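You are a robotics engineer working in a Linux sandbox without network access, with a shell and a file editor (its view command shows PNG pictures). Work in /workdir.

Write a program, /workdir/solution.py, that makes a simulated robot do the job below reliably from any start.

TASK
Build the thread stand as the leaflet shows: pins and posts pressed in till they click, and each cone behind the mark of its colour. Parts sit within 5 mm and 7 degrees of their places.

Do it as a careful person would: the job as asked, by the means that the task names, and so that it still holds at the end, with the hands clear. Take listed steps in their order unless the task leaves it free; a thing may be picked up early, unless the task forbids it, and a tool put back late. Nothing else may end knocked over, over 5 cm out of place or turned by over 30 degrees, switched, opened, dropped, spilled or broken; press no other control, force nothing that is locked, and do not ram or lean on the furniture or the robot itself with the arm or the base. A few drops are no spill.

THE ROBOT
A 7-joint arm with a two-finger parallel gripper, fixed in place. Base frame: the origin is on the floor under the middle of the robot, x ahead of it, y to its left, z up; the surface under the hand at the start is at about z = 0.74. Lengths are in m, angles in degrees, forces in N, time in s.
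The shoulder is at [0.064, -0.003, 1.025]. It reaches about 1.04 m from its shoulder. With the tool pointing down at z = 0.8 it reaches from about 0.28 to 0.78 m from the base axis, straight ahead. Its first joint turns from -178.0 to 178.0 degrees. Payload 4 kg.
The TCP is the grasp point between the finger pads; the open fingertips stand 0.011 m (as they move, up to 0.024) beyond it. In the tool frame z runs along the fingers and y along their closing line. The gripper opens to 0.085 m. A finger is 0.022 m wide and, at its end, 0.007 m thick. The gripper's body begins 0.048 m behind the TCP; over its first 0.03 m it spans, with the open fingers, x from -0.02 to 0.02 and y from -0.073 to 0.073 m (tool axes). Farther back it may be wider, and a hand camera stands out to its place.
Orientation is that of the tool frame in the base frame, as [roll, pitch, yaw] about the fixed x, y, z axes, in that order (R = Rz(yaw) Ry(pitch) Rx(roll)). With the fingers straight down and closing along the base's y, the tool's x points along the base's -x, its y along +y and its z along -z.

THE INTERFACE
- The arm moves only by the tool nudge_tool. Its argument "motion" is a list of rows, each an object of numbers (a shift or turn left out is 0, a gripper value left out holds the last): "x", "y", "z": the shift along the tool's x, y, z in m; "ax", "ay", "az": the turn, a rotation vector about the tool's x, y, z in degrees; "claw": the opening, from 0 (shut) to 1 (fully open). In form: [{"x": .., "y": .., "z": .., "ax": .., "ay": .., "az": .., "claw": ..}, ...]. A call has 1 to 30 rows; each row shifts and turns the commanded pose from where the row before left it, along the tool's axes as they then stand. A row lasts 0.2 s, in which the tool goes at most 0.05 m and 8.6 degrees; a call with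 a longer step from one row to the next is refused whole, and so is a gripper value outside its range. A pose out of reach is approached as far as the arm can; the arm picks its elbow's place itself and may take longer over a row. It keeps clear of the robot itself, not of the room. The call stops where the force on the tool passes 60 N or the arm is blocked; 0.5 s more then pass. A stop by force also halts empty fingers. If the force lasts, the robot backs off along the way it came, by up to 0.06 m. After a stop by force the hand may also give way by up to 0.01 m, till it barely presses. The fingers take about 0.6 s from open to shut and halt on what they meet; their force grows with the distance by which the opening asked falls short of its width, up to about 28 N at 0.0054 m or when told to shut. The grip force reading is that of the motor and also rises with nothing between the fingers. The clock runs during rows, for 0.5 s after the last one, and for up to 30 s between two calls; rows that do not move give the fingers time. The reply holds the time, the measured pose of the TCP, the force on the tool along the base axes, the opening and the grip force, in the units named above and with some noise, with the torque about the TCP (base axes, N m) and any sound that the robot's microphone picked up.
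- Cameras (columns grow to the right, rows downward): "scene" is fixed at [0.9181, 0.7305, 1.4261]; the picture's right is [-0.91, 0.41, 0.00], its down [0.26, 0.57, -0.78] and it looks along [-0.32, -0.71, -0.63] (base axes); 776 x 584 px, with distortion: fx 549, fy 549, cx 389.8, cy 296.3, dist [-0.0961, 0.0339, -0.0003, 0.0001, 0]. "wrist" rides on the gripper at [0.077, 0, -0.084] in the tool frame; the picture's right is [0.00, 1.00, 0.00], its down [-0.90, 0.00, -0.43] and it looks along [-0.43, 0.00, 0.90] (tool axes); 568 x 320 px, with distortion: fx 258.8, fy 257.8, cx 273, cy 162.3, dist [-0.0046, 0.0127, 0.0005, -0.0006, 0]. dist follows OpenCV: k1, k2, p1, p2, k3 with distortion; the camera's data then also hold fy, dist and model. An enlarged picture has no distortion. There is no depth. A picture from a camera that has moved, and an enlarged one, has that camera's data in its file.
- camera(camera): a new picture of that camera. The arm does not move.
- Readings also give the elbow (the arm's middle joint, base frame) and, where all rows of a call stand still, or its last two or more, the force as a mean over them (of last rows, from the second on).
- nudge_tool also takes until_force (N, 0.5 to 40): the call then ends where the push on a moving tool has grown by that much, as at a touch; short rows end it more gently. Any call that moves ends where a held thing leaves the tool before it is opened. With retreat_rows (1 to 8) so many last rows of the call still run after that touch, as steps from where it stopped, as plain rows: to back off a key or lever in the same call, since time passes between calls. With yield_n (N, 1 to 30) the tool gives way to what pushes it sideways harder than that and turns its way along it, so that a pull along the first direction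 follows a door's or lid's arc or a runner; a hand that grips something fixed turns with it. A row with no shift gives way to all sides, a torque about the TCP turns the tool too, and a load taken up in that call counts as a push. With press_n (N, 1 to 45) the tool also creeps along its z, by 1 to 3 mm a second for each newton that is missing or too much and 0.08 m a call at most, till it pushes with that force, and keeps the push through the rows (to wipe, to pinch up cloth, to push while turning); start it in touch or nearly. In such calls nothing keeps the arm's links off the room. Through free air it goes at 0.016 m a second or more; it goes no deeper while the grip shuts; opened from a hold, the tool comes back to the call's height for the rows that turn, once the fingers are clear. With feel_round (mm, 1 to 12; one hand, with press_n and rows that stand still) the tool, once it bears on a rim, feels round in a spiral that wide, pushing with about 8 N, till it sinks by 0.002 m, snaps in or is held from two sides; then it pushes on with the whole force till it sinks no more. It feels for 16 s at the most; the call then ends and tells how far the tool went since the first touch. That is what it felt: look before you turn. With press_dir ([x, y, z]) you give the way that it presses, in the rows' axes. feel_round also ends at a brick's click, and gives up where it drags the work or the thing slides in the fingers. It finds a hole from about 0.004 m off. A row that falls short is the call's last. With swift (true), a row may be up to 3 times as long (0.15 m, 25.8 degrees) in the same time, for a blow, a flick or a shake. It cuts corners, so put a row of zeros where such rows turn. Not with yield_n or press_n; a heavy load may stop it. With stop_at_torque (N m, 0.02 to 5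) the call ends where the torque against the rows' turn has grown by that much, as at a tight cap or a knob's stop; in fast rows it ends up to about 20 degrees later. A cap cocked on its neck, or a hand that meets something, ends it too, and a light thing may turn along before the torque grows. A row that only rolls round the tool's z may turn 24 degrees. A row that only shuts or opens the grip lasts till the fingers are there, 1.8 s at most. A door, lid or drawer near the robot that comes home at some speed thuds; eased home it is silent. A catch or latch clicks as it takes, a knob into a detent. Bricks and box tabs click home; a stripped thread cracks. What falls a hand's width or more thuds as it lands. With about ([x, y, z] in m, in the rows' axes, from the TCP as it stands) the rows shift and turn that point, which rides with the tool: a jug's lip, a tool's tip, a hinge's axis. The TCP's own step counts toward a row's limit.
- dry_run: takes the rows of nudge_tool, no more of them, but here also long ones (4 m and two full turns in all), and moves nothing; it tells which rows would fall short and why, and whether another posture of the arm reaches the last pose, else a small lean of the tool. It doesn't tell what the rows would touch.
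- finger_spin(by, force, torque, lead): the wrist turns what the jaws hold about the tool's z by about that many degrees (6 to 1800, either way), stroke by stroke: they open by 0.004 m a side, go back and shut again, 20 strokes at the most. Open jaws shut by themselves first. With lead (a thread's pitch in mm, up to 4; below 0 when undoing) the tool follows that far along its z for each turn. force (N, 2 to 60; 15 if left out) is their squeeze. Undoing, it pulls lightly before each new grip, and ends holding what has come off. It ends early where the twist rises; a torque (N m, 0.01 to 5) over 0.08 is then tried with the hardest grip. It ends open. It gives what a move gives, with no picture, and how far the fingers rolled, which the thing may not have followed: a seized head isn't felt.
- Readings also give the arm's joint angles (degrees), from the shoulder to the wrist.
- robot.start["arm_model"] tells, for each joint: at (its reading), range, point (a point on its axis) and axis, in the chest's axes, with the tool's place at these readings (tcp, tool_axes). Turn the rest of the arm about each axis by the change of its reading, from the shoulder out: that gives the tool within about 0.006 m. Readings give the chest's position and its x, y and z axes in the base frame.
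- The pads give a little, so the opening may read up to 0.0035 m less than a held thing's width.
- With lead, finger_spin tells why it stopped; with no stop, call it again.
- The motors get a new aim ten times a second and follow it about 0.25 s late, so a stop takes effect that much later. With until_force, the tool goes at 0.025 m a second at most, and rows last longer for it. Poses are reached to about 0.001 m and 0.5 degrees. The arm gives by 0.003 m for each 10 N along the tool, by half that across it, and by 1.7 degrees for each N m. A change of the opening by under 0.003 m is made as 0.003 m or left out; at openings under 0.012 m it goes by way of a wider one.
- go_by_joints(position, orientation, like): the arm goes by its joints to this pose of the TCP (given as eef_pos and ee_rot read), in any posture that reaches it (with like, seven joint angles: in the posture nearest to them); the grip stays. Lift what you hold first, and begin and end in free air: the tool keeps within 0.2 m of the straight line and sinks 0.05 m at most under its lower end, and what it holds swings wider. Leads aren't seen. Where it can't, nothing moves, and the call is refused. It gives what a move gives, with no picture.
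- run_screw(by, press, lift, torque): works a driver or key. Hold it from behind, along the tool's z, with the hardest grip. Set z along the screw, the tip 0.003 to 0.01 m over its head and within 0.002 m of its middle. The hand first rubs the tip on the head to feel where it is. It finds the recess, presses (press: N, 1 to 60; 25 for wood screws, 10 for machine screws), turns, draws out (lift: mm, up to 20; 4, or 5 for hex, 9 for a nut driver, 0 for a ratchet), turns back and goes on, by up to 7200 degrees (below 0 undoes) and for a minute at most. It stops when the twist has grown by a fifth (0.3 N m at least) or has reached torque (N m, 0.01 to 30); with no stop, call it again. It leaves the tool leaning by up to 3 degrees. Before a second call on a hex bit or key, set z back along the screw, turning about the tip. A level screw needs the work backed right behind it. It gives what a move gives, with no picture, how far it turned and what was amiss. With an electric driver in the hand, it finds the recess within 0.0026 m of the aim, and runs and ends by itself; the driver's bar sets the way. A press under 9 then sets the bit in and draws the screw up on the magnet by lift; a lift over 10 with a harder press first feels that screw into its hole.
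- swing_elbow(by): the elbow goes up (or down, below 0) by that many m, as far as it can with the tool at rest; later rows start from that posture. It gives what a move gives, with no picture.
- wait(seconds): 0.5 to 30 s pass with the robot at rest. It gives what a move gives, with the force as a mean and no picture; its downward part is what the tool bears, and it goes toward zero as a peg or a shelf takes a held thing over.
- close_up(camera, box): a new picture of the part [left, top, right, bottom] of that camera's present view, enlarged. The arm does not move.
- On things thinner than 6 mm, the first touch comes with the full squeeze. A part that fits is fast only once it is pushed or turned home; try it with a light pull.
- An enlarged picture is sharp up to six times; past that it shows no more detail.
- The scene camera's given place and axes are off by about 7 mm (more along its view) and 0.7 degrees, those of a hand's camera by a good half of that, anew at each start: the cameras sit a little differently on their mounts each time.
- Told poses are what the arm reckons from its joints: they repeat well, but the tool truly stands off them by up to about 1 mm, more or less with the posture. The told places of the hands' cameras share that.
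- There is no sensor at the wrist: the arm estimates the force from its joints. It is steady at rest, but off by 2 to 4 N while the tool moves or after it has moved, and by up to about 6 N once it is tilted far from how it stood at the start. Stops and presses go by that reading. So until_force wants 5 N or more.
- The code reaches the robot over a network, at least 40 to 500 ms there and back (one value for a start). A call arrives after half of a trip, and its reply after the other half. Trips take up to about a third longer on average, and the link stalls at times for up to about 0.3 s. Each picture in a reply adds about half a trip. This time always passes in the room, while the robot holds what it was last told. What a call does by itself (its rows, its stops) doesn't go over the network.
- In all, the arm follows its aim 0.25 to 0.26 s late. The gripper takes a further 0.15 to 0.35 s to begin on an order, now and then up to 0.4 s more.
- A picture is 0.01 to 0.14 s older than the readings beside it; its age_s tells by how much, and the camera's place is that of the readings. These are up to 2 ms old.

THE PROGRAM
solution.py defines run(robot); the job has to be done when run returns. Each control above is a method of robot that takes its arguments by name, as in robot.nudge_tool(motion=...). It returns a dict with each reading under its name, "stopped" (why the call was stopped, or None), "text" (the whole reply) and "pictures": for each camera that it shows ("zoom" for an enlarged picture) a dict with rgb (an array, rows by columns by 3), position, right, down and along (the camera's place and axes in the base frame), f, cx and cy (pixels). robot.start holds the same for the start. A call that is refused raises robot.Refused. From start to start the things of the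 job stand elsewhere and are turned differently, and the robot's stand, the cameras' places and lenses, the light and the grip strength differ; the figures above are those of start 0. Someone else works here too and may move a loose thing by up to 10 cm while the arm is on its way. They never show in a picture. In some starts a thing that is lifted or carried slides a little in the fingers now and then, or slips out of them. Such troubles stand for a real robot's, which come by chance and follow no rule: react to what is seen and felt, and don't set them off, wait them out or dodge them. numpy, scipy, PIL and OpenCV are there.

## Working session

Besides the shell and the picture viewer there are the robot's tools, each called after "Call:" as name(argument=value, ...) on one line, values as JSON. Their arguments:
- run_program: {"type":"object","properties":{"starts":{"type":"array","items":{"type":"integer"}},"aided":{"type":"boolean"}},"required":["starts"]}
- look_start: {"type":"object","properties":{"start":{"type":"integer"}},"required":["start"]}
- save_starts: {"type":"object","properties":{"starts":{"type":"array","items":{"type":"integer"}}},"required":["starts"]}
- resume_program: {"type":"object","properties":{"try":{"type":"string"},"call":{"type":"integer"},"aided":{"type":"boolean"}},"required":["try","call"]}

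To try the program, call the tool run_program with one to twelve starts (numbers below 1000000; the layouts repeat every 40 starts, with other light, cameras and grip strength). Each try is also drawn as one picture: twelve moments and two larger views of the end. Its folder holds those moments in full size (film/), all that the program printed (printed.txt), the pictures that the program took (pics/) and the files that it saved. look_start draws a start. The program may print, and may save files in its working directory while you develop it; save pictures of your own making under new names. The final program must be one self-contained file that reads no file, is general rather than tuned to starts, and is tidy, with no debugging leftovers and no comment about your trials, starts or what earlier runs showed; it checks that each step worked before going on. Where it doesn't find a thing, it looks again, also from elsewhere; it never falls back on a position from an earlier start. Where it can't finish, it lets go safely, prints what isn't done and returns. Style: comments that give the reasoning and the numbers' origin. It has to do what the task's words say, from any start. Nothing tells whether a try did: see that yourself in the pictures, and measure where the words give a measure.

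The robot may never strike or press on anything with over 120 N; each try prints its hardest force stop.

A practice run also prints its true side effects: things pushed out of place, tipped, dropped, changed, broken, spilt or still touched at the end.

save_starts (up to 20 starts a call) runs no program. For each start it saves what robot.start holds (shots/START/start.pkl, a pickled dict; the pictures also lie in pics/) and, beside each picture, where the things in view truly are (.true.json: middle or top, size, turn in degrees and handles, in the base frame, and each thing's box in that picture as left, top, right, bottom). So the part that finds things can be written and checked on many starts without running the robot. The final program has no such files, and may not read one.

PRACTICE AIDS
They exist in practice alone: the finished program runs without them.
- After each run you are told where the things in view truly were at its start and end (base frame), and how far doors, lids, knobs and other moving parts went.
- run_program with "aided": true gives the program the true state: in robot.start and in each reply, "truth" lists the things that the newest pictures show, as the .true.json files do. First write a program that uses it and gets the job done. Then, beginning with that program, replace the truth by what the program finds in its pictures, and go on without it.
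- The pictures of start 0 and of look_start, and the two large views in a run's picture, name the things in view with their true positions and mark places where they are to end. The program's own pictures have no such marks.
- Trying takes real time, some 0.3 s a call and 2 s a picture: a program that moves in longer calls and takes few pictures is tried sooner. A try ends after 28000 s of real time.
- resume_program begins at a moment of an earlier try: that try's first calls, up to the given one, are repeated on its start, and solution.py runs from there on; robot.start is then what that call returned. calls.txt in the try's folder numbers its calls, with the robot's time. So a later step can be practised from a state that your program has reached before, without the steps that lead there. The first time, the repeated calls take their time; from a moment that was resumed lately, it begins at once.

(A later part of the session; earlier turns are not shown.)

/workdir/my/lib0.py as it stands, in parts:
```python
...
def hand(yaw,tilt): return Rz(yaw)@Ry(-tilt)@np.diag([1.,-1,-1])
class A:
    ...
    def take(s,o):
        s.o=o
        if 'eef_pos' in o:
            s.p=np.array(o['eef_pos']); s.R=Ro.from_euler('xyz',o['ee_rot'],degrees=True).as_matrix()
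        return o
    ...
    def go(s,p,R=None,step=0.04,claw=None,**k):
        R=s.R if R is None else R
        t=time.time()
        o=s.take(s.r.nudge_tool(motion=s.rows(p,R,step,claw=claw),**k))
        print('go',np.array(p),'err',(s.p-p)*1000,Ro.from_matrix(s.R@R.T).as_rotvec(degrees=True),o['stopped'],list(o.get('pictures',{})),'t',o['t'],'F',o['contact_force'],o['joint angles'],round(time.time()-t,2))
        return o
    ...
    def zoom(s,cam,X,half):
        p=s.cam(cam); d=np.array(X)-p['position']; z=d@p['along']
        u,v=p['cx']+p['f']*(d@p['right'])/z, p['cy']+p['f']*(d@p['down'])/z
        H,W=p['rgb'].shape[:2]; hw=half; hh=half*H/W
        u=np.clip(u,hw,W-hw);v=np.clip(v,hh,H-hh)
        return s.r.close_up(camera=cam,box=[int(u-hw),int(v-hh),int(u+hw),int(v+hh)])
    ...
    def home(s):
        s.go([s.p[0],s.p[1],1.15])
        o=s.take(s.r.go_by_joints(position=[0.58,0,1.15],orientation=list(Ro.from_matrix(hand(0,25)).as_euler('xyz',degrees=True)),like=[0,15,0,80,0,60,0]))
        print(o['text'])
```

Call:
run_program(starts=[3], aided=true)

```text
start 3: the program ran to its end; ended at 29 s after 18 calls; force stops 0; side effects: none; picture: runs/005_start3/film.png
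truly, at the start (base frame, m): thread stand base middle [0.75, -0.01, 0.751], turned 90.0 degrees; felted saucer middle [0.75, -0.225, 0.753], turned 90.0 degrees; cone holder middle [0.75, 0.247, 0.768], turned 90.0 degrees; red overlocker cone middle [0.66, 0.327, 0.803], turned 90.0 degrees; felted saucer middle [0.66, -0.225, 0.753], turned 90.0 degrees; cone holder middle [0.66, 0.247, 0.768], turned 90.0 degrees; yellow overlocker cone middle [0.57, 0.327, 0.803], turned 90.0 degrees; felted saucer middle [0.57, -0.225, 0.753], turned 90.0 degrees; cone holder middle [0.57, 0.247, 0.768], turned 90.0 degrees; blue overlocker cone middle [0.75, 0.327, 0.803], turned 90.0 degrees; thread guide middle [0.66, -0.365, 0.761], turned 180.0 degrees; spool pin middle [0.75, 0.187, 0.81], turned 90.0 degrees; spool pin middle [0.66, 0.187, 0.81], turned 90.0 degrees; spool pin middle [0.57, 0.187, 0.81], turned 90.0 degrees; tall post middle [0.69, -0.305, 0.864], turned 90.0 degrees; tall post middle [0.59, -0.305, 0.864], turned 90.0 degrees
truly, at the end (base frame, m): thread stand base middle [0.75, -0.01, 0.751], turned 90.0 degrees; felted saucer middle [0.75, -0.225, 0.753], turned 90.0 degrees; cone holder middle [0.75, 0.247, 0.768], turned 90.0 degrees; red overlocker cone middle [0.66, 0.327, 0.803], turned 90.0 degrees; felted saucer middle [0.66, -0.225, 0.753], turned 90.0 degrees; cone holder middle [0.66, 0.247, 0.768], turned 90.0 degrees; yellow overlocker cone middle [0.57, 0.327, 0.803], turned 90.0 degrees; felted saucer middle [0.57, -0.225, 0.753], turned 90.0 degrees; cone holder middle [0.57, 0.247, 0.768], turned 90.0 degrees; blue overlocker cone middle [0.75, 0.327, 0.803], turned 90.0 degrees; thread guide middle [0.66, -0.365, 0.761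], turned 180.0 degrees; spool pin middle [0.75, 0.187, 0.81], turned 90.0 degrees; spool pin middle [0.66, 0.187, 0.81], turned 90.0 degrees; spool pin middle [0.57, 0.187, 0.81], turned 90.0 degrees; tall post middle [0.69, -0.305, 0.864], turned 90.0 degrees; tall post middle [0.59, -0.305, 0.864], turned 90.0 degrees
rque: [0.05, 0.13, -0.02]
width: 0.0852
gripper_force: 0.2
joint angles: [0.6, 10.2, 0.8, 81.3, 0.0, 63.5, 0.2]
elbow: [0.1351, -0.005, 1.439]
chest position: [0.0, -0.0001, 1.0248]
chest axes: [[1.0, 0.0, 0.0], [0.0, 1.0, 0.0], [0.0, 0.0, 1.0]]
go [0.66 0.   1.  ] err [0.4 0.7 1.1] [ 0.1813 -0.0002 -0.0155] None [] t 11.3 F [-0.4, -0.8, -0.2] [0.3, 25.4, 0.7, 87.7, -0.9, 42.0, 0.7] 1.08
t: 11.3
eef_pos: [0.6604, 0.0007, 1.0011]
ee_rot: [-179.8, -25.0, -0.1]
contact_force: [-0.4, -0.8, -0.2]
ft_torque: [0.12, 0.02, 0.04]
width: 0.0852
gripper_force: 0.1
joint angles: [0.3, 25.4, 0.7, 87.7, -0.9, 42.0, 0.7]
elbow: [0.2412, -0.0041, 1.4049]
joints allow a turn about the tool's z of: [220.0, -220.0]
chest position: [-0.0001, -0.0001, 1.0248]
chest axes: [[1.0, 0.0, 0.0001], [0.0, 1.0, 0.0], [-0.0001, 0.0, 1.0]]
dict_keys(['stopped', 'text', 't', 'eef_pos', 'ee_rot', 'contact_force', 'ft_torque', 'width', 'gripper_force', 'joint angles', 'elbow', "joints allow a turn about the tool's z of", 'chest position', 'chest axes', 'truth', 'pictures'])
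2.89 times; it has an f, cx and cy of its own dict_keys(['stopped', 'text', '2.89 times; it has an f, cx and cy of its own', 'truth', 'pictures'])
go [0.66 0.   1.  ] err [ 0.1 -0.2 -0.3] [-0.0063 -0.1348  0.3423] None [] t 13.5 F [-0.3, -1.3, -0.3] [23.9, 32.0, 23.3, 78.9, 8.4, 55.0, -54.2] 1.0
go [0.66 0.   1.  ] err [-0.3 -0.2  0. ] [-0.1926 -0.1919 -0.3268] None [] t 16.9 F [-0.3, -0.5, 0.1] [-22.9, 33.0, -21.4, 77.7, -9.2, 55.2, 55.3] 1.58
grip 0.3 0.0256 0.1 18.6
go [ 0.72 -0.01  0.9 ] err [0.7 0.1 0.3] [ 0.1816 -0.1995  0.3848] None [] t 20.8 F [-0.5, -1.1, -0.4] [0.7, 39.0, 3.6, 83.9, -6.2, 32.1, 6.4] 1.05
go [ 0.72 -0.01  0.9 ] err [-0.4  0.6 -0.8] [-0.   0.5 -0. ] None [] t 21.6 F [-0.3, -1.5, 0.7] [1.4, 39.3, 4.3, 83.4, -5.9, 33.1, 5.6] 0.43
go [0.66 0.   1.02] err [-1.5  0.5  0.4] [-0.1809 -0.2002  0.0152] None [] t 23.5 F [0.0, -1.8, -0.3] [3.9, 24.0, 5.8, 86.3, -3.6, 44.7, 2.9] 0.92
go [0.64 0.26 1.02] err [1.4 0.6 0.5] [-0.0681  0.1881 -0.2   ] None [] t 25.5 F [0.3, -1.8, 0.0] [25.3, 29.4, 0.4, 77.3, 2.6, 48.6, -6.5] 1.0
go [ 0.64 -0.2   1.06] err [ 0.7 -0.2 -1.4] [ 0.4603 -0.0603  0.4109] None [] t 28.5 F [0.7, -1.5, -0.8] [-11.8, 24.8, 11.8, 77.9, -7.6, 53.0, 5.0] 1.49
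would fall short: row 6 (row 6: joint 4 at its end (1 is at the shoulder); short by 0.011 m and 2.0 degrees; no clear posture reaches the last pose from here; it does with the tool turned by [0.0, -15.0, 0.0] degrees about the base axes)
```

```bash
cd /workdir; ls runs/005_start3/pics; cat runs/005_start3/calls.txt | cut -c1-100; cat > my/mont.py <<'EOF'
import sys,cv2,numpy as np,glob
# usage: mont.py out cols width files...
out,cols,w=sys.argv[1],int(sys.argv[2]),int(sys.argv[3]);fs=sys.argv[4:]
I=[]
for f in fs:
    im=cv2.imread(f);im=cv2.resize(im,(w,int(im.shape[0]*w/im.shape[1])),interpolation=cv2.INTER_AREA if w<im.shape[1] else cv2.INTER_CUBIC)
    cv2.putText(im,f.split('/')[-1][:-4],(3,14),0,0.5,(255,0,255),1);I.append(im)
rows=[]
for k in range(0,len(I),cols):
    r=I[k:k+cols];h=max(i.shape[0] for i in r)
    r=[np.vstack([i,np.zeros((h-i.shape[0],w,3),np.uint8)]) for i in r]+[np.zeros((h,w,3),np.uint8)]*(cols-len(r))
    rows.append(np.hstack(r))
cv2.imwrite(out,np.vstack(rows))
EOF
python my/mont.py my/v.png 2 776 $(ls runs/005_start3/pics/*.png | tail -n +3)
```

```text
000_scene.json
000_scene.png
000_wrist.json
000_wrist.png
005_zoom.json
005_zoom.png
007_zoom.json
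007_zoom.png
010_zoom.json
010_zoom.png
012_zoom.json
012_zoom.png
015_wrist.json
015_wrist.png
016_zoom.json
016_zoom.png
1 1.4 s nudge_tool
2 9.7 s go_by_joints
3 11.3 s nudge_tool
4 11.4 s close_up
5 13.5 s nudge_tool
6 13.6 s close_up
7 16.9 s nudge_tool
8 17.1 s close_up
9 18.6 s nudge_tool
10 18.7 s close_up
11 20.8 s nudge_tool
12 21.6 s nudge_tool
13 21.8 s camera
14 22.0 s close_up
15 23.5 s nudge_tool
16 25.5 s nudge_tool
17 28.5 s nudge_tool
18 28.7 s dry_run
```

View /workdir/my/v.png

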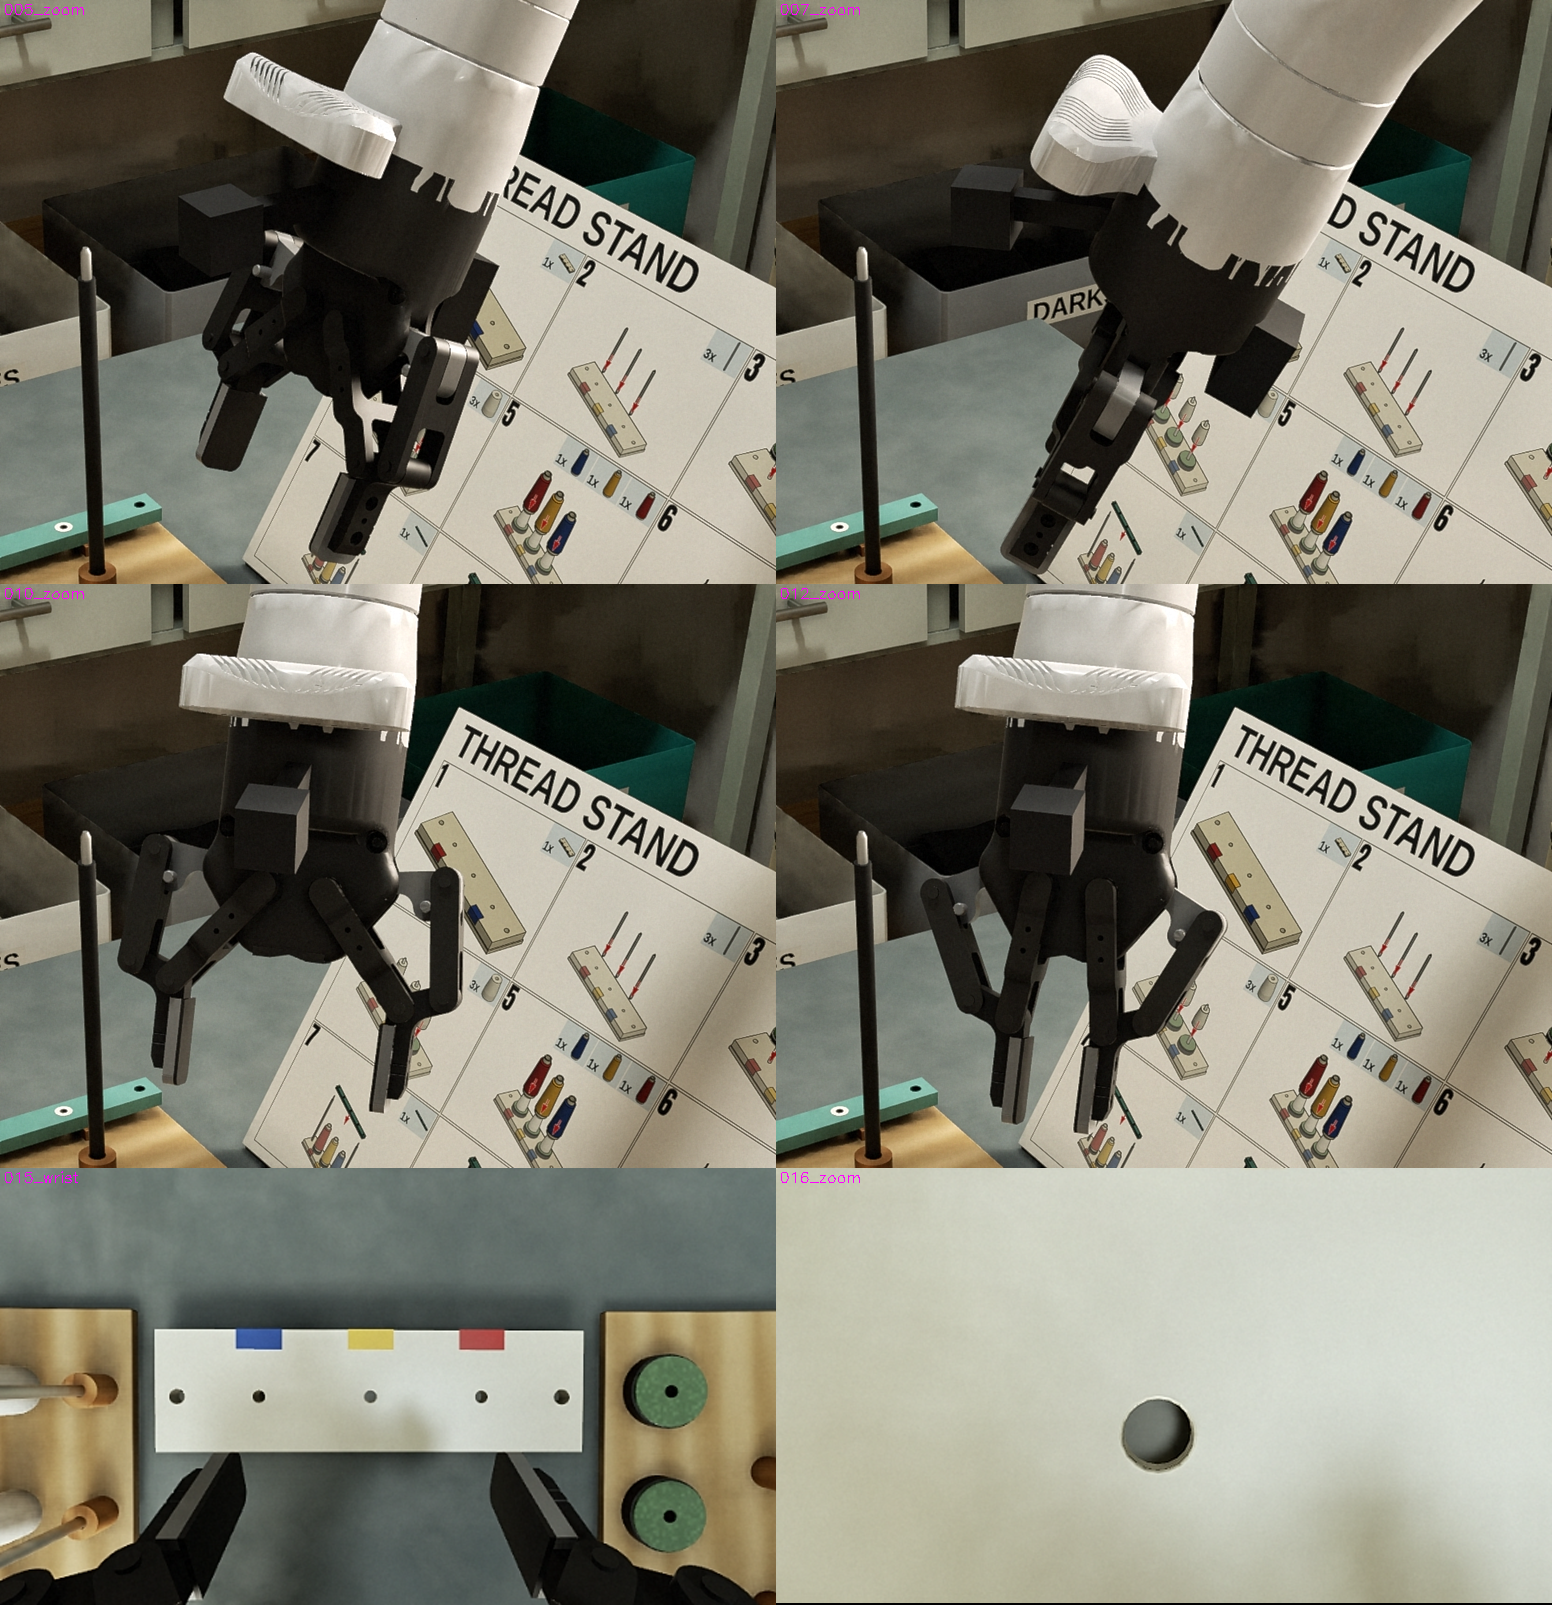

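```bash
cd /workdir; cat my/lib0.py > solution.py; cat >> solution.py <<'EOF'
def run(robot):
    a=A(robot)
    a.home()
    R=hand(0,25); P=np.array([0.70,0,0.92])
    a.go(P,R)
    def rel(d,n=1,z=0,**k):
        nonlocal P
        P=P+d; t=R.T@np.array(d)/n
        o=a.take(robot.nudge_tool(motion=[dict(x=t[0],y=t[1],z=t[2])]*n+[{}]*z,**k))
        print(np.array(d)*1000,n,z,'err',(a.p-P)*1000,Ro.from_matrix(a.R@R.T).as_rotvec(degrees=True).round(2),o['contact_force'],o['joint angles'])
    for i in range(3): rel([0,0,0])
    o=a.take(robot.wait(seconds=2)); print('wait',(a.p-P)*1000)
    for ax in range(3):
        for s in (.0005,.0005,-.0005,-.0005):
            d=np.zeros(3);d[ax]=s;rel(d)
    for i in range(2):
        rel([0,0,-.05],5); rel([0,0,0]); rel([0,0,.05],5); rel([0,0,0])
    for i in range(5): rel([0,0,-.005],1)
    for i in range(3): rel([0,0,-.005],1,until_force=6)
    R=hand(0,15)
    a.go([0.815,-0.01,0.82],R)
    a.go([0.815,-0.01,0.76],R,step=0.01)
    a.go([0.70,-0.01,0.76],R,step=0.005)
    a.go([0.71,-0.01,0.76],R,step=0.005)
    a.go([0.68,-0.01,0.95],R)
    print([t for t in a.take(robot.camera(camera='wrist'))['truth'] if 'base' in t['name']])
EOF
```

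```text
(no output)
```

Call:
run_program(starts=[3], aided=true)

```text
start 3: the program ran to its end; ended at 54 s after 41 calls; force stops 0; side effects: none; picture: runs/006_start3/film.png
truly, at the start (base frame, m): thread stand base middle [0.75, -0.01, 0.751], turned 90.0 degrees; felted saucer middle [0.75, -0.225, 0.753], turned 90.0 degrees; cone holder middle [0.75, 0.247, 0.768], turned 90.0 degrees; red overlocker cone middle [0.66, 0.327, 0.803], turned 90.0 degrees; felted saucer middle [0.66, -0.225, 0.753], turned 90.0 degrees; cone holder middle [0.66, 0.247, 0.768], turned 90.0 degrees; yellow overlocker cone middle [0.57, 0.327, 0.803], turned 90.0 degrees; felted saucer middle [0.57, -0.225, 0.753], turned 90.0 degrees; cone holder middle [0.57, 0.247, 0.768], turned 90.0 degrees; blue overlocker cone middle [0.75, 0.327, 0.803], turned 90.0 degrees; thread guide middle [0.66, -0.365, 0.761], turned 180.0 degrees; spool pin middle [0.75, 0.187, 0.81], turned 90.0 degrees; spool pin middle [0.66, 0.187, 0.81], turned 90.0 degrees; spool pin middle [0.57, 0.187, 0.81], turned 90.0 degrees; tall post middle [0.69, -0.305, 0.864], turned 90.0 degrees; tall post middle [0.59, -0.305, 0.864], turned 90.0 degrees
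truly, at the end (base frame, m): thread stand base middle [0.725, -0.01, 0.751], turned 90.0 degrees; felted saucer middle [0.75, -0.225, 0.753], turned 90.0 degrees; cone holder middle [0.75, 0.247, 0.768], turned 90.0 degrees; red overlocker cone middle [0.66, 0.327, 0.803], turned 90.0 degrees; felted saucer middle [0.66, -0.225, 0.753], turned 90.0 degrees; cone holder middle [0.66, 0.247, 0.768], turned 90.0 degrees; yellow overlocker cone middle [0.57, 0.327, 0.803], turned 90.0 degrees; felted saucer middle [0.57, -0.225, 0.753], turned 90.0 degrees; cone holder middle [0.57, 0.247, 0.768], turned 90.0 degrees; blue overlocker cone middle [0.75, 0.327, 0.803], turned 90.0 degrees; thread guide middle [0.66, -0.365, 0.761], turned 180.0 degrees; spool pin middle [0.75, 0.187, 0.81], turned 90.0 degrees; spool pin middle [0.66, 0.187, 0.81], turned 90.0 degrees; spool pin middle [0.57, 0.187, 0.81], turned 90.0 degrees; tall post middle [0.69, -0.305, 0.864], turned 90.0 degrees; tall post middle [0.59, -0.305, 0.864], turned 90.0 degrees
-1.0, -1.4] [0.2, 35.1, 0.6, 87.4, -0.8, 32.3, 0.8]
[0 0 0] 1 0 err [-1.3  0.  -1.1] [ 0.  -0.1  0. ] [-0.1, -1.0, -1.5] [0.2, 35.2, 0.6, 87.4, -0.8, 32.3, 0.8]
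[  0.   0. -50.] 5 0 err [-0.4  0.4 -1.4] [ 0.  -0.1  0. ] [0.9, -1.0, 1.2] [0.1, 39.3, 0.5, 90.5, -0.9, 25.1, 0.9]
[0 0 0] 1 0 err [-0.5 -0.  -0.9] [ 0.  -0.1  0. ] [0.9, -0.9, 1.2] [0.1, 39.3, 0.5, 90.5, -0.9, 25.1, 0.9]
[ 0.  0. 50.] 5 0 err [-1.1  0.2 -0.4] [ 0.  -0.1  0. ] [0.4, -0.7, -0.8] [0.2, 35.2, 0.6, 87.4, -0.8, 32.3, 0.8]
[0 0 0] 1 0 err [-1.1  0.1 -1.3] [ 0.  -0.1  0. ] [0.3, -0.8, -0.7] [0.2, 35.2, 0.6, 87.4, -0.8, 32.3, 0.8]
[ 0.  0. -5.] 1 0 err [-0.7  0.  -1.2] [ 0.  -0.1  0. ] [-0.5, -2.3, 1.0] [0.2, 35.6, 0.6, 87.7, -0.8, 31.6, 0.8]
[ 0.  0. -5.] 1 0 err [-0.6  0.1 -1.2] [ 0.  -0.1  0. ] [-0.1, -2.0, 0.1] [0.2, 36.0, 0.6, 88.1, -0.8, 30.8, 0.8]
[ 0.  0. -5.] 1 0 err [-0.4  0.3 -0.5] [ 0.  -0.1  0. ] [0.2, -0.9, 1.6] [0.2, 36.4, 0.5, 88.3, -0.8, 30.2, 0.8]
[ 0.  0. -5.] 1 0 err [-0.4  0.2 -1.1] [ 0.  -0.1  0. ] [0.0, -1.5, 0.3] [0.2, 36.8, 0.5, 88.6, -0.8, 29.5, 0.8]
[ 0.  0. -5.] 1 0 err [-0.6  0.1 -1.1] [ 0.  -0.1  0. ] [0.1, -1.0, 1.1] [0.2, 37.2, 0.5, 89.0, -0.8, 28.7, 0.8]
[ 0.  0. -5.] 1 0 err [-1.1  0.2 -0.9] [ 0.  -0.1  0. ] [0.2, -1.8, 0.6] [0.2, 37.5, 0.5, 89.4, -0.8, 28.0, 0.8]
[ 0.  0. -5.] 1 0 err [-0.8  0.4 -0.8] [ 0.  -0.1  0. ] [0.1, -1.4, 0.9] [0.2, 38.0, 0.5, 89.7, -0.8, 27.3, 0.8]
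[ 0.  0. -5.] 1 0 err [-0.2  0.2 -0.9] [ 0.  -0.1  0. ] [0.0, -1.3, 2.5] [0.2, 38.4, 0.5, 89.9, -0.8, 26.5, 0.8]
go [ 0.815 -0.01   0.82 ] err [-0.1 -0.4 -0.5] [ 0.1936  0.2998 -0.0487] None [] t 44.6 F [-1.0, -1.5, 0.5] [-0.8, 63.4, 1.0, 44.0, -1.6, 57.9, 1.7] 0.84
go [ 0.815 -0.01   0.76 ] err [-0.6 -0.3  0.1] [-0.0965 -0.2    -0.0261] None [] t 46.5 F [0.3, -0.8, 0.7] [-0.6, 66.9, 1.1, 47.6, -1.5, 50.3, 1.7] 1.26
go [ 0.7  -0.01  0.76] err [ 7.7  0.1 12.8] [-0.1926 -1.2    -0.0538] None [] t 51.7 F [7.9, -0.7, 11.7] [-0.8, 52.0, 0.4, 81.0, -1.0, 30.9, 1.9] 6.0
go [ 0.71 -0.01  0.76] err [-2.  -0.1 12.5] [-0.  -0.1 -0. ] None [] t 52.9 F [-5.0, -0.2, 31.4] [-1.0, 52.6, 0.4, 79.3, -1.0, 33.1, 2.0] 1.54
go [ 0.68 -0.01  0.95] err [   8.9   -0.8 -102.8] [0.0958 1.2001 0.1249] stopped in row 3: the held thing left the tool; the commanded pose is now the measured one [] t 54.2 F [0.2, -0.7, -0.5] [-1.2, 44.6, 0.3, 79.6, -0.9, 42.0, 2.0] 0.97
[{'name': 'thread stand base', 'centre': [0.725, -0.01, 0.751], 'size': [0.304, 0.09, 0.022], 'yaw': 90.0, 'tilt': 0, 'foot_top_z': [0.74, 0.762]}]
```

```bash
cd /workdir; tail -n +14 $(ls -d runs/* | tail -1)/printed.txt | cut -c1-220
```

```text
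[0 0 0] 1 0 err [-0.7  0.2 -0.9] [ 0.  -0.1  0. ] [0.0, -2.6, 0.1] [0.3, 35.2, 0.6, 87.3, -0.8, 32.3, 0.8]
[0 0 0] 1 0 err [-0.7  0.1 -1. ] [ 0.  -0.1  0. ] [-0.1, -2.7, 0.1] [0.3, 35.2, 0.6, 87.3, -0.8, 32.3, 0.8]
[0 0 0] 1 0 err [-0.7  0.2 -1. ] [ 0.  -0.1  0. ] [0.1, -2.7, 0.0] [0.3, 35.2, 0.6, 87.3, -0.8, 32.3, 0.8]
wait [-0.7  0.2 -1. ]
[0.5 0.  0. ] 1 0 err [-0.3 -0.4 -0.8] [ 0.  -0.1  0. ] [0.1, -1.5, -0.2] [0.2, 35.3, 0.6, 87.1, -0.8, 32.5, 0.9]
[0.5 0.  0. ] 1 0 err [-0.8 -0.4 -1. ] [ 0.  -0.1  0. ] [0.1, -1.5, -0.1] [0.2, 35.3, 0.6, 87.1, -0.8, 32.4, 0.9]
[-0.5  0.   0. ] 1 0 err [-0.3 -0.4 -0.9] [ 0.  -0.1  0. ] [0.0, -1.5, -0.1] [0.2, 35.3, 0.6, 87.1, -0.8, 32.4, 0.9]
[-0.5  0.   0. ] 1 0 err [-0.7  0.3 -1. ] [ 0.  -0.1  0. ] [0.3, -2.1, 0.0] [0.3, 35.2, 0.6, 87.3, -0.8, 32.3, 0.8]
[0.  0.5 0. ] 1 0 err [-0.6 -0.3 -0.9] [ 0.  -0.1  0. ] [0.3, -2.2, 0.0] [0.3, 35.2, 0.6, 87.3, -0.8, 32.3, 0.8]
[0.  0.5 0. ] 1 0 err [-0.3  0.3 -0.8] [ 0.  -0.1  0. ] [-0.4, -2.7, 0.2] [0.4, 35.3, 0.7, 87.2, -0.8, 32.4, 0.7]
[ 0.  -0.5  0. ] 1 0 err [-0.8 -0.1 -1.1] [ 0.  -0.1  0. ] [0.4, -1.6, -0.2] [0.2, 35.2, 0.6, 87.3, -0.8, 32.3, 0.8]
[ 0.  -0.5  0. ] 1 0 err [-0.7  0.4 -0.9] [ 0.  -0.1  0. ] [0.5, -1.6, -0.1] [0.3, 35.2, 0.6, 87.3, -0.8, 32.3, 0.8]
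[0.  0.  0.5] 1 0 err [-0.8  0.4 -1.5] [ 0.  -0.1  0. ] [0.4, -1.5, -0.1] [0.3, 35.2, 0.6, 87.3, -0.8, 32.3, 0.8]
[0.  0.  0.5] 1 0 err [-0.8  0.5 -0.7] [ 0.  -0.1  0. ] [-0.3, -0.9, -0.8] [0.3, 35.2, 0.6, 87.2, -0.8, 32.5, 0.8]
[ 0.   0.  -0.5] 1 0 err [-0.9  0.5 -0.4] [ 0.  -0.1  0. ] [-0.3, -0.8, -0.7] [0.3, 35.2, 0.6, 87.2, -0.8, 32.5, 0.8]
[ 0.   0.  -0.5] 1 0 err [-0.8  0.1 -1.3] [ 0.  -0.1  0. ] [0.0, -1.2, -0.5] [0.3, 35.3, 0.6, 87.3, -0.8, 32.3, 0.8]
[  0.   0. -50.] 5 0 err [-0.4  0.1 -0.8] [ 0.  -0.1  0. ] [-0.1, -1.2, 0.8] [0.1, 39.3, 0.5, 90.5, -0.9, 25.1, 0.9]
[0 0 0] 1 0 err [-0.6 -0.  -0.9] [ 0.  -0.1  0. ] [-0.2, -1.2, 0.9] [0.1, 39.3, 0.5, 90.5, -0.9, 25.1, 0.9]
[ 0.  0. 50.] 5 0 err [-1.1 -0.1 -0.5] [ 0.  -0.1  0. ] [0.0, -1.0, -1.4] [0.2, 35.1, 0.6, 87.4, -0.8, 32.3, 0.8]
[0 0 0] 1 0 err [-1.3  0.  -1.1] [ 0.  -0.1  0. ] [-0.1, -1.0, -1.5] [0.2, 35.2, 0.6, 87.4, -0.8, 32.3, 0.8]
[  0.   0. -50.] 5 0 err [-0.4  0.4 -1.4] [ 0.  -0.1  0. ] [0.9, -1.0, 1.2] [0.1, 39.3, 0.5, 90.5, -0.9, 25.1, 0.9]
[0 0 0] 1 0 err [-0.5 -0.  -0.9] [ 0.  -0.1  0. ] [0.9, -0.9, 1.2] [0.1, 39.3, 0.5, 90.5, -0.9, 25.1, 0.9]
[ 0.  0. 50.] 5 0 err [-1.1  0.2 -0.4] [ 0.  -0.1  0. ] [0.4, -0.7, -0.8] [0.2, 35.2, 0.6, 87.4, -0.8, 32.3, 0.8]
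[0 0 0] 1 0 err [-1.1  0.1 -1.3] [ 0.  -0.1  0. ] [0.3, -0.8, -0.7] [0.2, 35.2, 0.6, 87.4, -0.8, 32.3, 0.8]
[ 0.  0. -5.] 1 0 err [-0.7  0.  -1.2] [ 0.  -0.1  0. ] [-0.5, -2.3, 1.0] [0.2, 35.6, 0.6, 87.7, -0.8, 31.6, 0.8]
[ 0.  0. -5.] 1 0 err [-0.6  0.1 -1.2] [ 0.  -0.1  0. ] [-0.1, -2.0, 0.1] [0.2, 36.0, 0.6, 88.1, -0.8, 30.8, 0.8]
[ 0.  0. -5.] 1 0 err [-0.4  0.3 -0.5] [ 0.  -0.1  0. ] [0.2, -0.9, 1.6] [0.2, 36.4, 0.5, 88.3, -0.8, 30.2, 0.8]
[ 0.  0. -5.] 1 0 err [-0.4  0.2 -1.1] [ 0.  -0.1  0. ] [0.0, -1.5, 0.3] [0.2, 36.8, 0.5, 88.6, -0.8, 29.5, 0.8]
[ 0.  0. -5.] 1 0 err [-0.6  0.1 -1.1] [ 0.  -0.1  0. ] [0.1, -1.0, 1.1] [0.2, 37.2, 0.5, 89.0, -0.8, 28.7, 0.8]
[ 0.  0. -5.] 1 0 err [-1.1  0.2 -0.9] [ 0.  -0.1  0. ] [0.2, -1.8, 0.6] [0.2, 37.5, 0.5, 89.4, -0.8, 28.0, 0.8]
[ 0.  0. -5.] 1 0 err [-0.8  0.4 -0.8] [ 0.  -0.1  0. ] [0.1, -1.4, 0.9] [0.2, 38.0, 0.5, 89.7, -0.8, 27.3, 0.8]
[ 0.  0. -5.] 1 0 err [-0.2  0.2 -0.9] [ 0.  -0.1  0. ] [0.0, -1.3, 2.5] [0.2, 38.4, 0.5, 89.9, -0.8, 26.5, 0.8]
go [ 0.815 -0.01   0.82 ] err [-0.1 -0.4 -0.5] [ 0.1936  0.2998 -0.0487] None [] t 44.6 F [-1.0, -1.5, 0.5] [-0.8, 63.4, 1.0, 44.0, -1.6, 57.9, 1.7] 0.84
go [ 0.815 -0.01   0.76 ] err [-0.6 -0.3  0.1] [-0.0965 -0.2    -0.0261] None [] t 46.5 F [0.3, -0.8, 0.7] [-0.6, 66.9, 1.1, 47.6, -1.5, 50.3, 1.7] 1.26
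go [ 0.7  -0.01  0.76] err [ 7.7  0.1 12.8] [-0.1926 -1.2    -0.0538] None [] t 51.7 F [7.9, -0.7, 11.7] [-0.8, 52.0, 0.4, 81.0, -1.0, 30.9, 1.9] 6.0
go [ 0.71 -0.01  0.76] err [-2.  -0.1 12.5] [-0.  -0.1 -0. ] None [] t 52.9 F [-5.0, -0.2, 31.4] [-1.0, 52.6, 0.4, 79.3, -1.0, 33.1, 2.0] 1.54
go [ 0.68 -0.01  0.95] err [   8.9   -0.8 -102.8] [0.0958 1.2001 0.1249] stopped in row 3: the held thing left the tool; the commanded pose is now the measured one [] t 54.2 F [0.2, -0.7, -0.5] [-1.2, 44.6, 0.3, 79.6, -0
[{'name': 'thread stand base', 'centre': [0.725, -0.01, 0.751], 'size': [0.304, 0.09, 0.022], 'yaw': 90.0, 'tilt': 0, 'foot_top_z': [0.74, 0.762]}]
```

```bash
cd /workdir; r=$(ls -d runs/* | tail -1); ls $r/film; python - <<'EOF'
import cv2,glob,numpy as np
fs=sorted(glob.glob('/workdir/runs/006_start3/film/*.png'))[-4:]
I=[cv2.imread(f) for f in fs];print(I[0].shape)
cv2.imwrite('/workdir/my/v.png',np.hstack([cv2.resize(i[int(i.shape[0]*.35):int(i.shape[0]*.8),int(i.shape[1]*.25):int(i.shape[1]*.6)],(420,405),interpolation=cv2.INTER_CUBIC) for i in I]))
EOF
```

```text
00_0s.png
01_10s.png
02_17s.png
03_17s.png
04_22s.png
05_28s.png
06_34s.png
07_40s.png
08_46s.png
09_46s.png
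10_52s.png
11_54s.png
(400, 640, 3)
```

View /workdir/my/v.png

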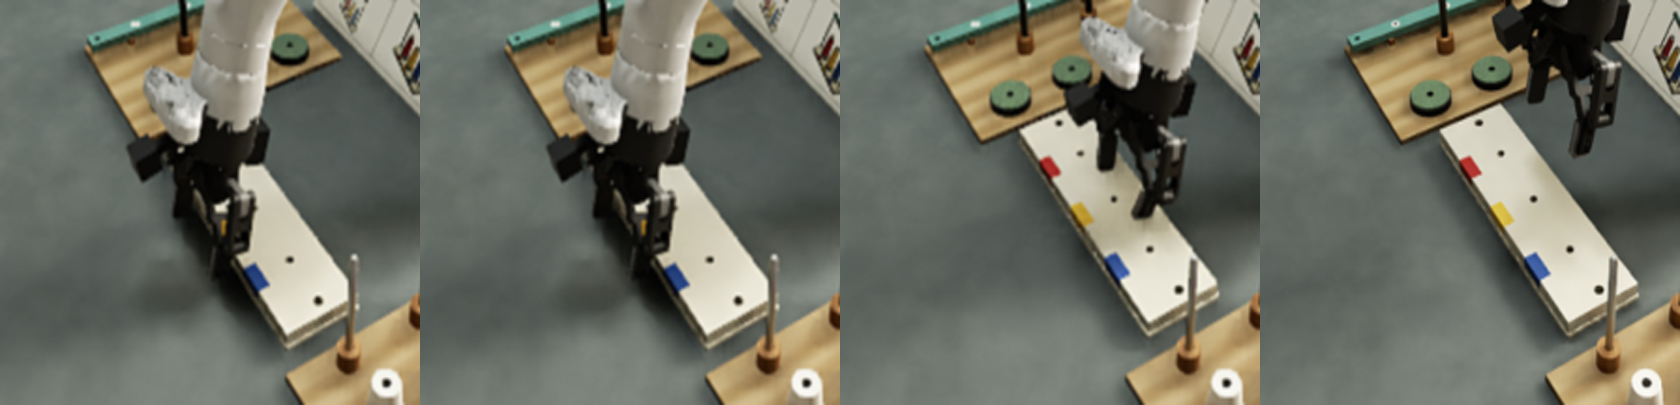

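```bash
cd /workdir; cat my/lib0.py > solution.py; cat >> solution.py <<'EOF'
def run(robot):
    a=A(robot)
    R=a.R
    t=R.T@np.array([0,0,-.003])
    robot.nudge_tool(motion=[dict(x=t[0],y=t[1],z=t[2])])
    for i in range(22):
        t=R.T@np.array([-.004,0,0])
        o=a.take(robot.nudge_tool(motion=[dict(x=t[0],y=t[1],z=t[2])]))
        print(a.p,o['contact_force'],o['ft_torque'],o['width'],o['stopped'])
        if i in (5,12,20):
            o=a.zoom('scene',a.p,40); print([(t['centre'],t['tilt']) for t in o['truth'] if 'base' in t['name']])
EOF
```

```text
(no output)
```

Call:
resume_program(try="runs/006_start3", call=37, aided=true)

```text
start 3: the program crashed; ended at 52 s after 7 calls; force stops 0; side effects: ts base is still touched; picture: runs/007_start3/film.png
truly, at the start (base frame, m): thread stand base middle [0.75, -0.01, 0.751], turned 90.0 degrees; felted saucer middle [0.75, -0.225, 0.753], turned 90.0 degrees; cone holder middle [0.75, 0.247, 0.768], turned 90.0 degrees; red overlocker cone middle [0.66, 0.327, 0.803], turned 90.0 degrees; felted saucer middle [0.66, -0.225, 0.753], turned 90.0 degrees; cone holder middle [0.66, 0.247, 0.768], turned 90.0 degrees; yellow overlocker cone middle [0.57, 0.327, 0.803], turned 90.0 degrees; felted saucer middle [0.57, -0.225, 0.753], turned 90.0 degrees; cone holder middle [0.57, 0.247, 0.768], turned 90.0 degrees; blue overlocker cone middle [0.75, 0.327, 0.803], turned 90.0 degrees; thread guide middle [0.66, -0.365, 0.761], turned 180.0 degrees; spool pin middle [0.75, 0.187, 0.81], turned 90.0 degrees; spool pin middle [0.66, 0.187, 0.81], turned 90.0 degrees; spool pin middle [0.57, 0.187, 0.81], turned 90.0 degrees; tall post middle [0.69, -0.305, 0.864], turned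 90.0 degrees; tall post middle [0.59, -0.305, 0.864], turned 90.0 degrees
truly, at the end (base frame, m): thread stand base middle [0.744, -0.01, 0.751], turned 90.0 degrees; felted saucer middle [0.75, -0.225, 0.753], turned 90.0 degrees; cone holder middle [0.75, 0.247, 0.768], turned 90.0 degrees; red overlocker cone middle [0.66, 0.327, 0.803], turned 90.0 degrees; cone holder middle [0.66, 0.247, 0.768], turned 90.0 degrees; yellow overlocker cone middle [0.57, 0.327, 0.803], turned 90.0 degrees; felted saucer middle [0.57, -0.225, 0.753], turned 90.0 degrees; cone holder middle [0.57, 0.247, 0.768], turned 90.0 degrees; blue overlocker cone middle [0.75, 0.327, 0.803], turned 90.0 degrees; thread guide middle [0.66, -0.365, 0.761], turned 180.0 degrees; spool pin middle [0.75, 0.187, 0.81], turned 90.0 degrees; spool pin middle [0.66, 0.187, 0.81], turned 90.0 degrees; spool pin middle [0.57, 0.187, 0.81], turned 90.0 degrees; tall post middle [0.69, -0.305, 0.864], turned 90.0 degrees; tall post middle [0.59, -0.305, 0.864], turned 90.0 degrees; cone board middle [0.66, 0.265, 0.754], turned 90.0 degrees
[ 0.8105 -0.0105  0.7573] [0.8, -0.8, 0.0] [0.33, 0.32, 0.11] 0.0852 None
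[ 0.8074 -0.0106  0.7581] [0.4, -0.4, -0.4] [0.24, 0.24, 0.13] 0.0852 None
[ 0.8055 -0.0103  0.7578] [7.3, -1.7, -0.9] [0.34, 0.19, 0.12] 0.0848 None
[ 0.8039 -0.0103  0.7592] [11.5, -1.4, -2.3] [0.37, 0.19, 0.06] 0.0848 None
[ 0.8007 -0.0103  0.7615] [11.3, -1.0, -0.6] [0.35, 0.12, 0.01] 0.0848 None
[ 0.7985 -0.0102  0.7627] [13.9, -0.2, 0.6] [0.29, 0.26, -0.03] 0.0852 None
Traceback (most recent call last):
  File "solution.py", line 56, in run
    o=a.zoom('scene',a.p,40); print([(t['centre'],t['tilt']) for t in o['truth'] if 'base' in t['name']])
  File "solution.py", line 33, in zoom
    p=s.cam(cam); d=np.array(X)-p['position']; z=d@p['along']
  File "solution.py", line 39, in cam
    if cam=='scene': return s.r.start['pictures']['scene']
                            ~~~~~~~~~~~~~~~~~~~~~^^^^^^^^^
KeyError: 'scene'
```

```bash
cd /workdir; cat my/lib0.py > solution.py; cat >> solution.py <<'EOF'
def run(robot):
    a=A(robot)
    R=a.R
    for i in range(14):
        t=R.T@np.array([-.008,0,0.7565-a.p[2]])/2
        o=a.take(robot.nudge_tool(motion=[dict(x=t[0],y=t[1],z=t[2])]*2))
        print(a.p,o['ee_rot'],o['contact_force'],o['stopped'],[(t['centre'],t['tilt']) for t in o['truth'] if 'base' in t['name']])
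    for d in ([.015,0,.005],[0,0,.04]):
        t=R.T@np.array(d)/2
        o=a.take(robot.nudge_tool(motion=[dict(x=t[0],y=t[1],z=t[2])]*2));print(a.p,o['contact_force'],o['stopped'])
EOF
```

```text
(no output)
```

Call:
resume_program(try="runs/006_start3", call=37, aided=true)

```text
start 3: the program ran to its end; ended at 64 s after 16 calls; force stops 0; side effects: none; picture: runs/008_start3/film.png
truly, at the start (base frame, m): thread stand base middle [0.75, -0.01, 0.751], turned 90.0 degrees; felted saucer middle [0.75, -0.225, 0.753], turned 90.0 degrees; cone holder middle [0.75, 0.247, 0.768], turned 90.0 degrees; red overlocker cone middle [0.66, 0.327, 0.803], turned 90.0 degrees; felted saucer middle [0.66, -0.225, 0.753], turned 90.0 degrees; cone holder middle [0.66, 0.247, 0.768], turned 90.0 degrees; yellow overlocker cone middle [0.57, 0.327, 0.803], turned 90.0 degrees; felted saucer middle [0.57, -0.225, 0.753], turned 90.0 degrees; cone holder middle [0.57, 0.247, 0.768], turned 90.0 degrees; blue overlocker cone middle [0.75, 0.327, 0.803], turned 90.0 degrees; thread guide middle [0.66, -0.365, 0.761], turned 180.0 degrees; spool pin middle [0.75, 0.187, 0.81], turned 90.0 degrees; spool pin middle [0.66, 0.187, 0.81], turned 90.0 degrees; spool pin middle [0.57, 0.187, 0.81], turned 90.0 degrees; tall post middle [0.69, -0.305, 0.864], turned 90.0 degrees; tall post middle [0.59, -0.305, 0.864], turned 90.0 degrees
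truly, at the end (base frame, m): thread stand base middle [0.678, -0.01, 0.751], turned 90.0 degrees; felted saucer middle [0.75, -0.225, 0.753], turned 90.0 degrees; cone holder middle [0.75, 0.247, 0.768], turned 90.0 degrees; red overlocker cone middle [0.66, 0.327, 0.803], turned 90.0 degrees; felted saucer middle [0.66, -0.225, 0.753], turned 90.0 degrees; cone holder middle [0.66, 0.247, 0.768], turned 90.0 degrees; yellow overlocker cone middle [0.57, 0.327, 0.803], turned 90.0 degrees; cone holder middle [0.57, 0.247, 0.768], turned 90.0 degrees; blue overlocker cone middle [0.75, 0.327, 0.803], turned 90.0 degrees; thread guide middle [0.66, -0.365, 0.761], turned 180.0 degrees; spool pin middle [0.75, 0.187, 0.81], turned 90.0 degrees; spool pin middle [0.66, 0.187, 0.81], turned 90.0 degrees; spool pin middle [0.57, 0.187, 0.81], turned 90.0 degrees; tall post middle [0.69, -0.305, 0.864], turned 90.0 degrees; tall post middle [0.59, -0.305, 0.864], turned 90.0 degrees; cone board middle [0.66, 0.265, 0.754], turned 90.0 degrees
[ 0.807  -0.0106  0.7571] [179.9, -15.3, 0.0] [0.1, -1.0, 0.2] None [([0.75, -0.01, 0.751], 0)]
[ 0.804  -0.0102  0.7588] [179.9, -15.8, 0.0] [11.5, -0.7, -1.8] None [([0.749, -0.01, 0.751], 0)]
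[ 0.7986 -0.0099  0.7614] [179.9, -16.2, -0.1] [12.7, -1.0, 1.6] None [([0.744, -0.01, 0.751], 0)]
[ 0.7942 -0.0098  0.7622] [179.9, -16.8, 0.0] [17.6, -0.9, 6.5] None [([0.74, -0.01, 0.751], 0)]
[ 0.7901 -0.0103  0.762 ] [179.9, -17.2, 0.0] [20.3, -0.3, 12.7] None [([0.736, -0.01, 0.751], 0)]
[ 0.7854 -0.0103  0.7604] [180.0, -17.5, 0.0] [23.8, 0.1, 15.6] None [([0.73, -0.01, 0.751], 0)]
[ 0.7773 -0.0102  0.757 ] [179.9, -17.5, 0.1] [24.2, 0.0, 18.4] None [([0.721, -0.01, 0.751], 0)]
[ 0.7676 -0.01    0.7544] [179.8, -17.0, 0.1] [23.3, -1.1, 12.9] None [([0.711, -0.01, 0.751], 0)]
[ 0.7589 -0.01    0.7534] [179.8, -16.9, 0.1] [20.7, -1.2, 12.6] None [([0.702, -0.01, 0.751], 0)]
[ 0.7486 -0.01    0.7546] [179.8, -16.5, 0.2] [2.4, -0.8, 0.5] stopped in row 2: the held thing left the tool; the commanded pose is now the measured one [([0.692, -0.01, 0.751], 0)]
[ 0.7457 -0.01    0.7588] [179.8, -17.2, 0.2] [11.4, -0.9, -2.2] None [([0.69, -0.01, 0.751], 0)]
[ 0.7413 -0.0098  0.7608] [179.8, -17.7, 0.2] [13.9, -1.2, 2.1] None [([0.687, -0.01, 0.751], 0)]
[ 0.7374 -0.0098  0.7617] [179.8, -18.2, 0.1] [17.9, -0.9, 7.0] None [([0.683, -0.01, 0.751], 0)]
[ 0.7335 -0.0098  0.7618] [179.7, -18.7, 0.3] [21.6, 0.4, 12.1] None [([0.679, -0.01, 0.751], 0)]
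[ 0.7357 -0.0098  0.7547] [5.4, -0.8, 5.6] None
[ 0.7297 -0.0099  0.7889] [-0.6, -0.1, -0.6] None
```

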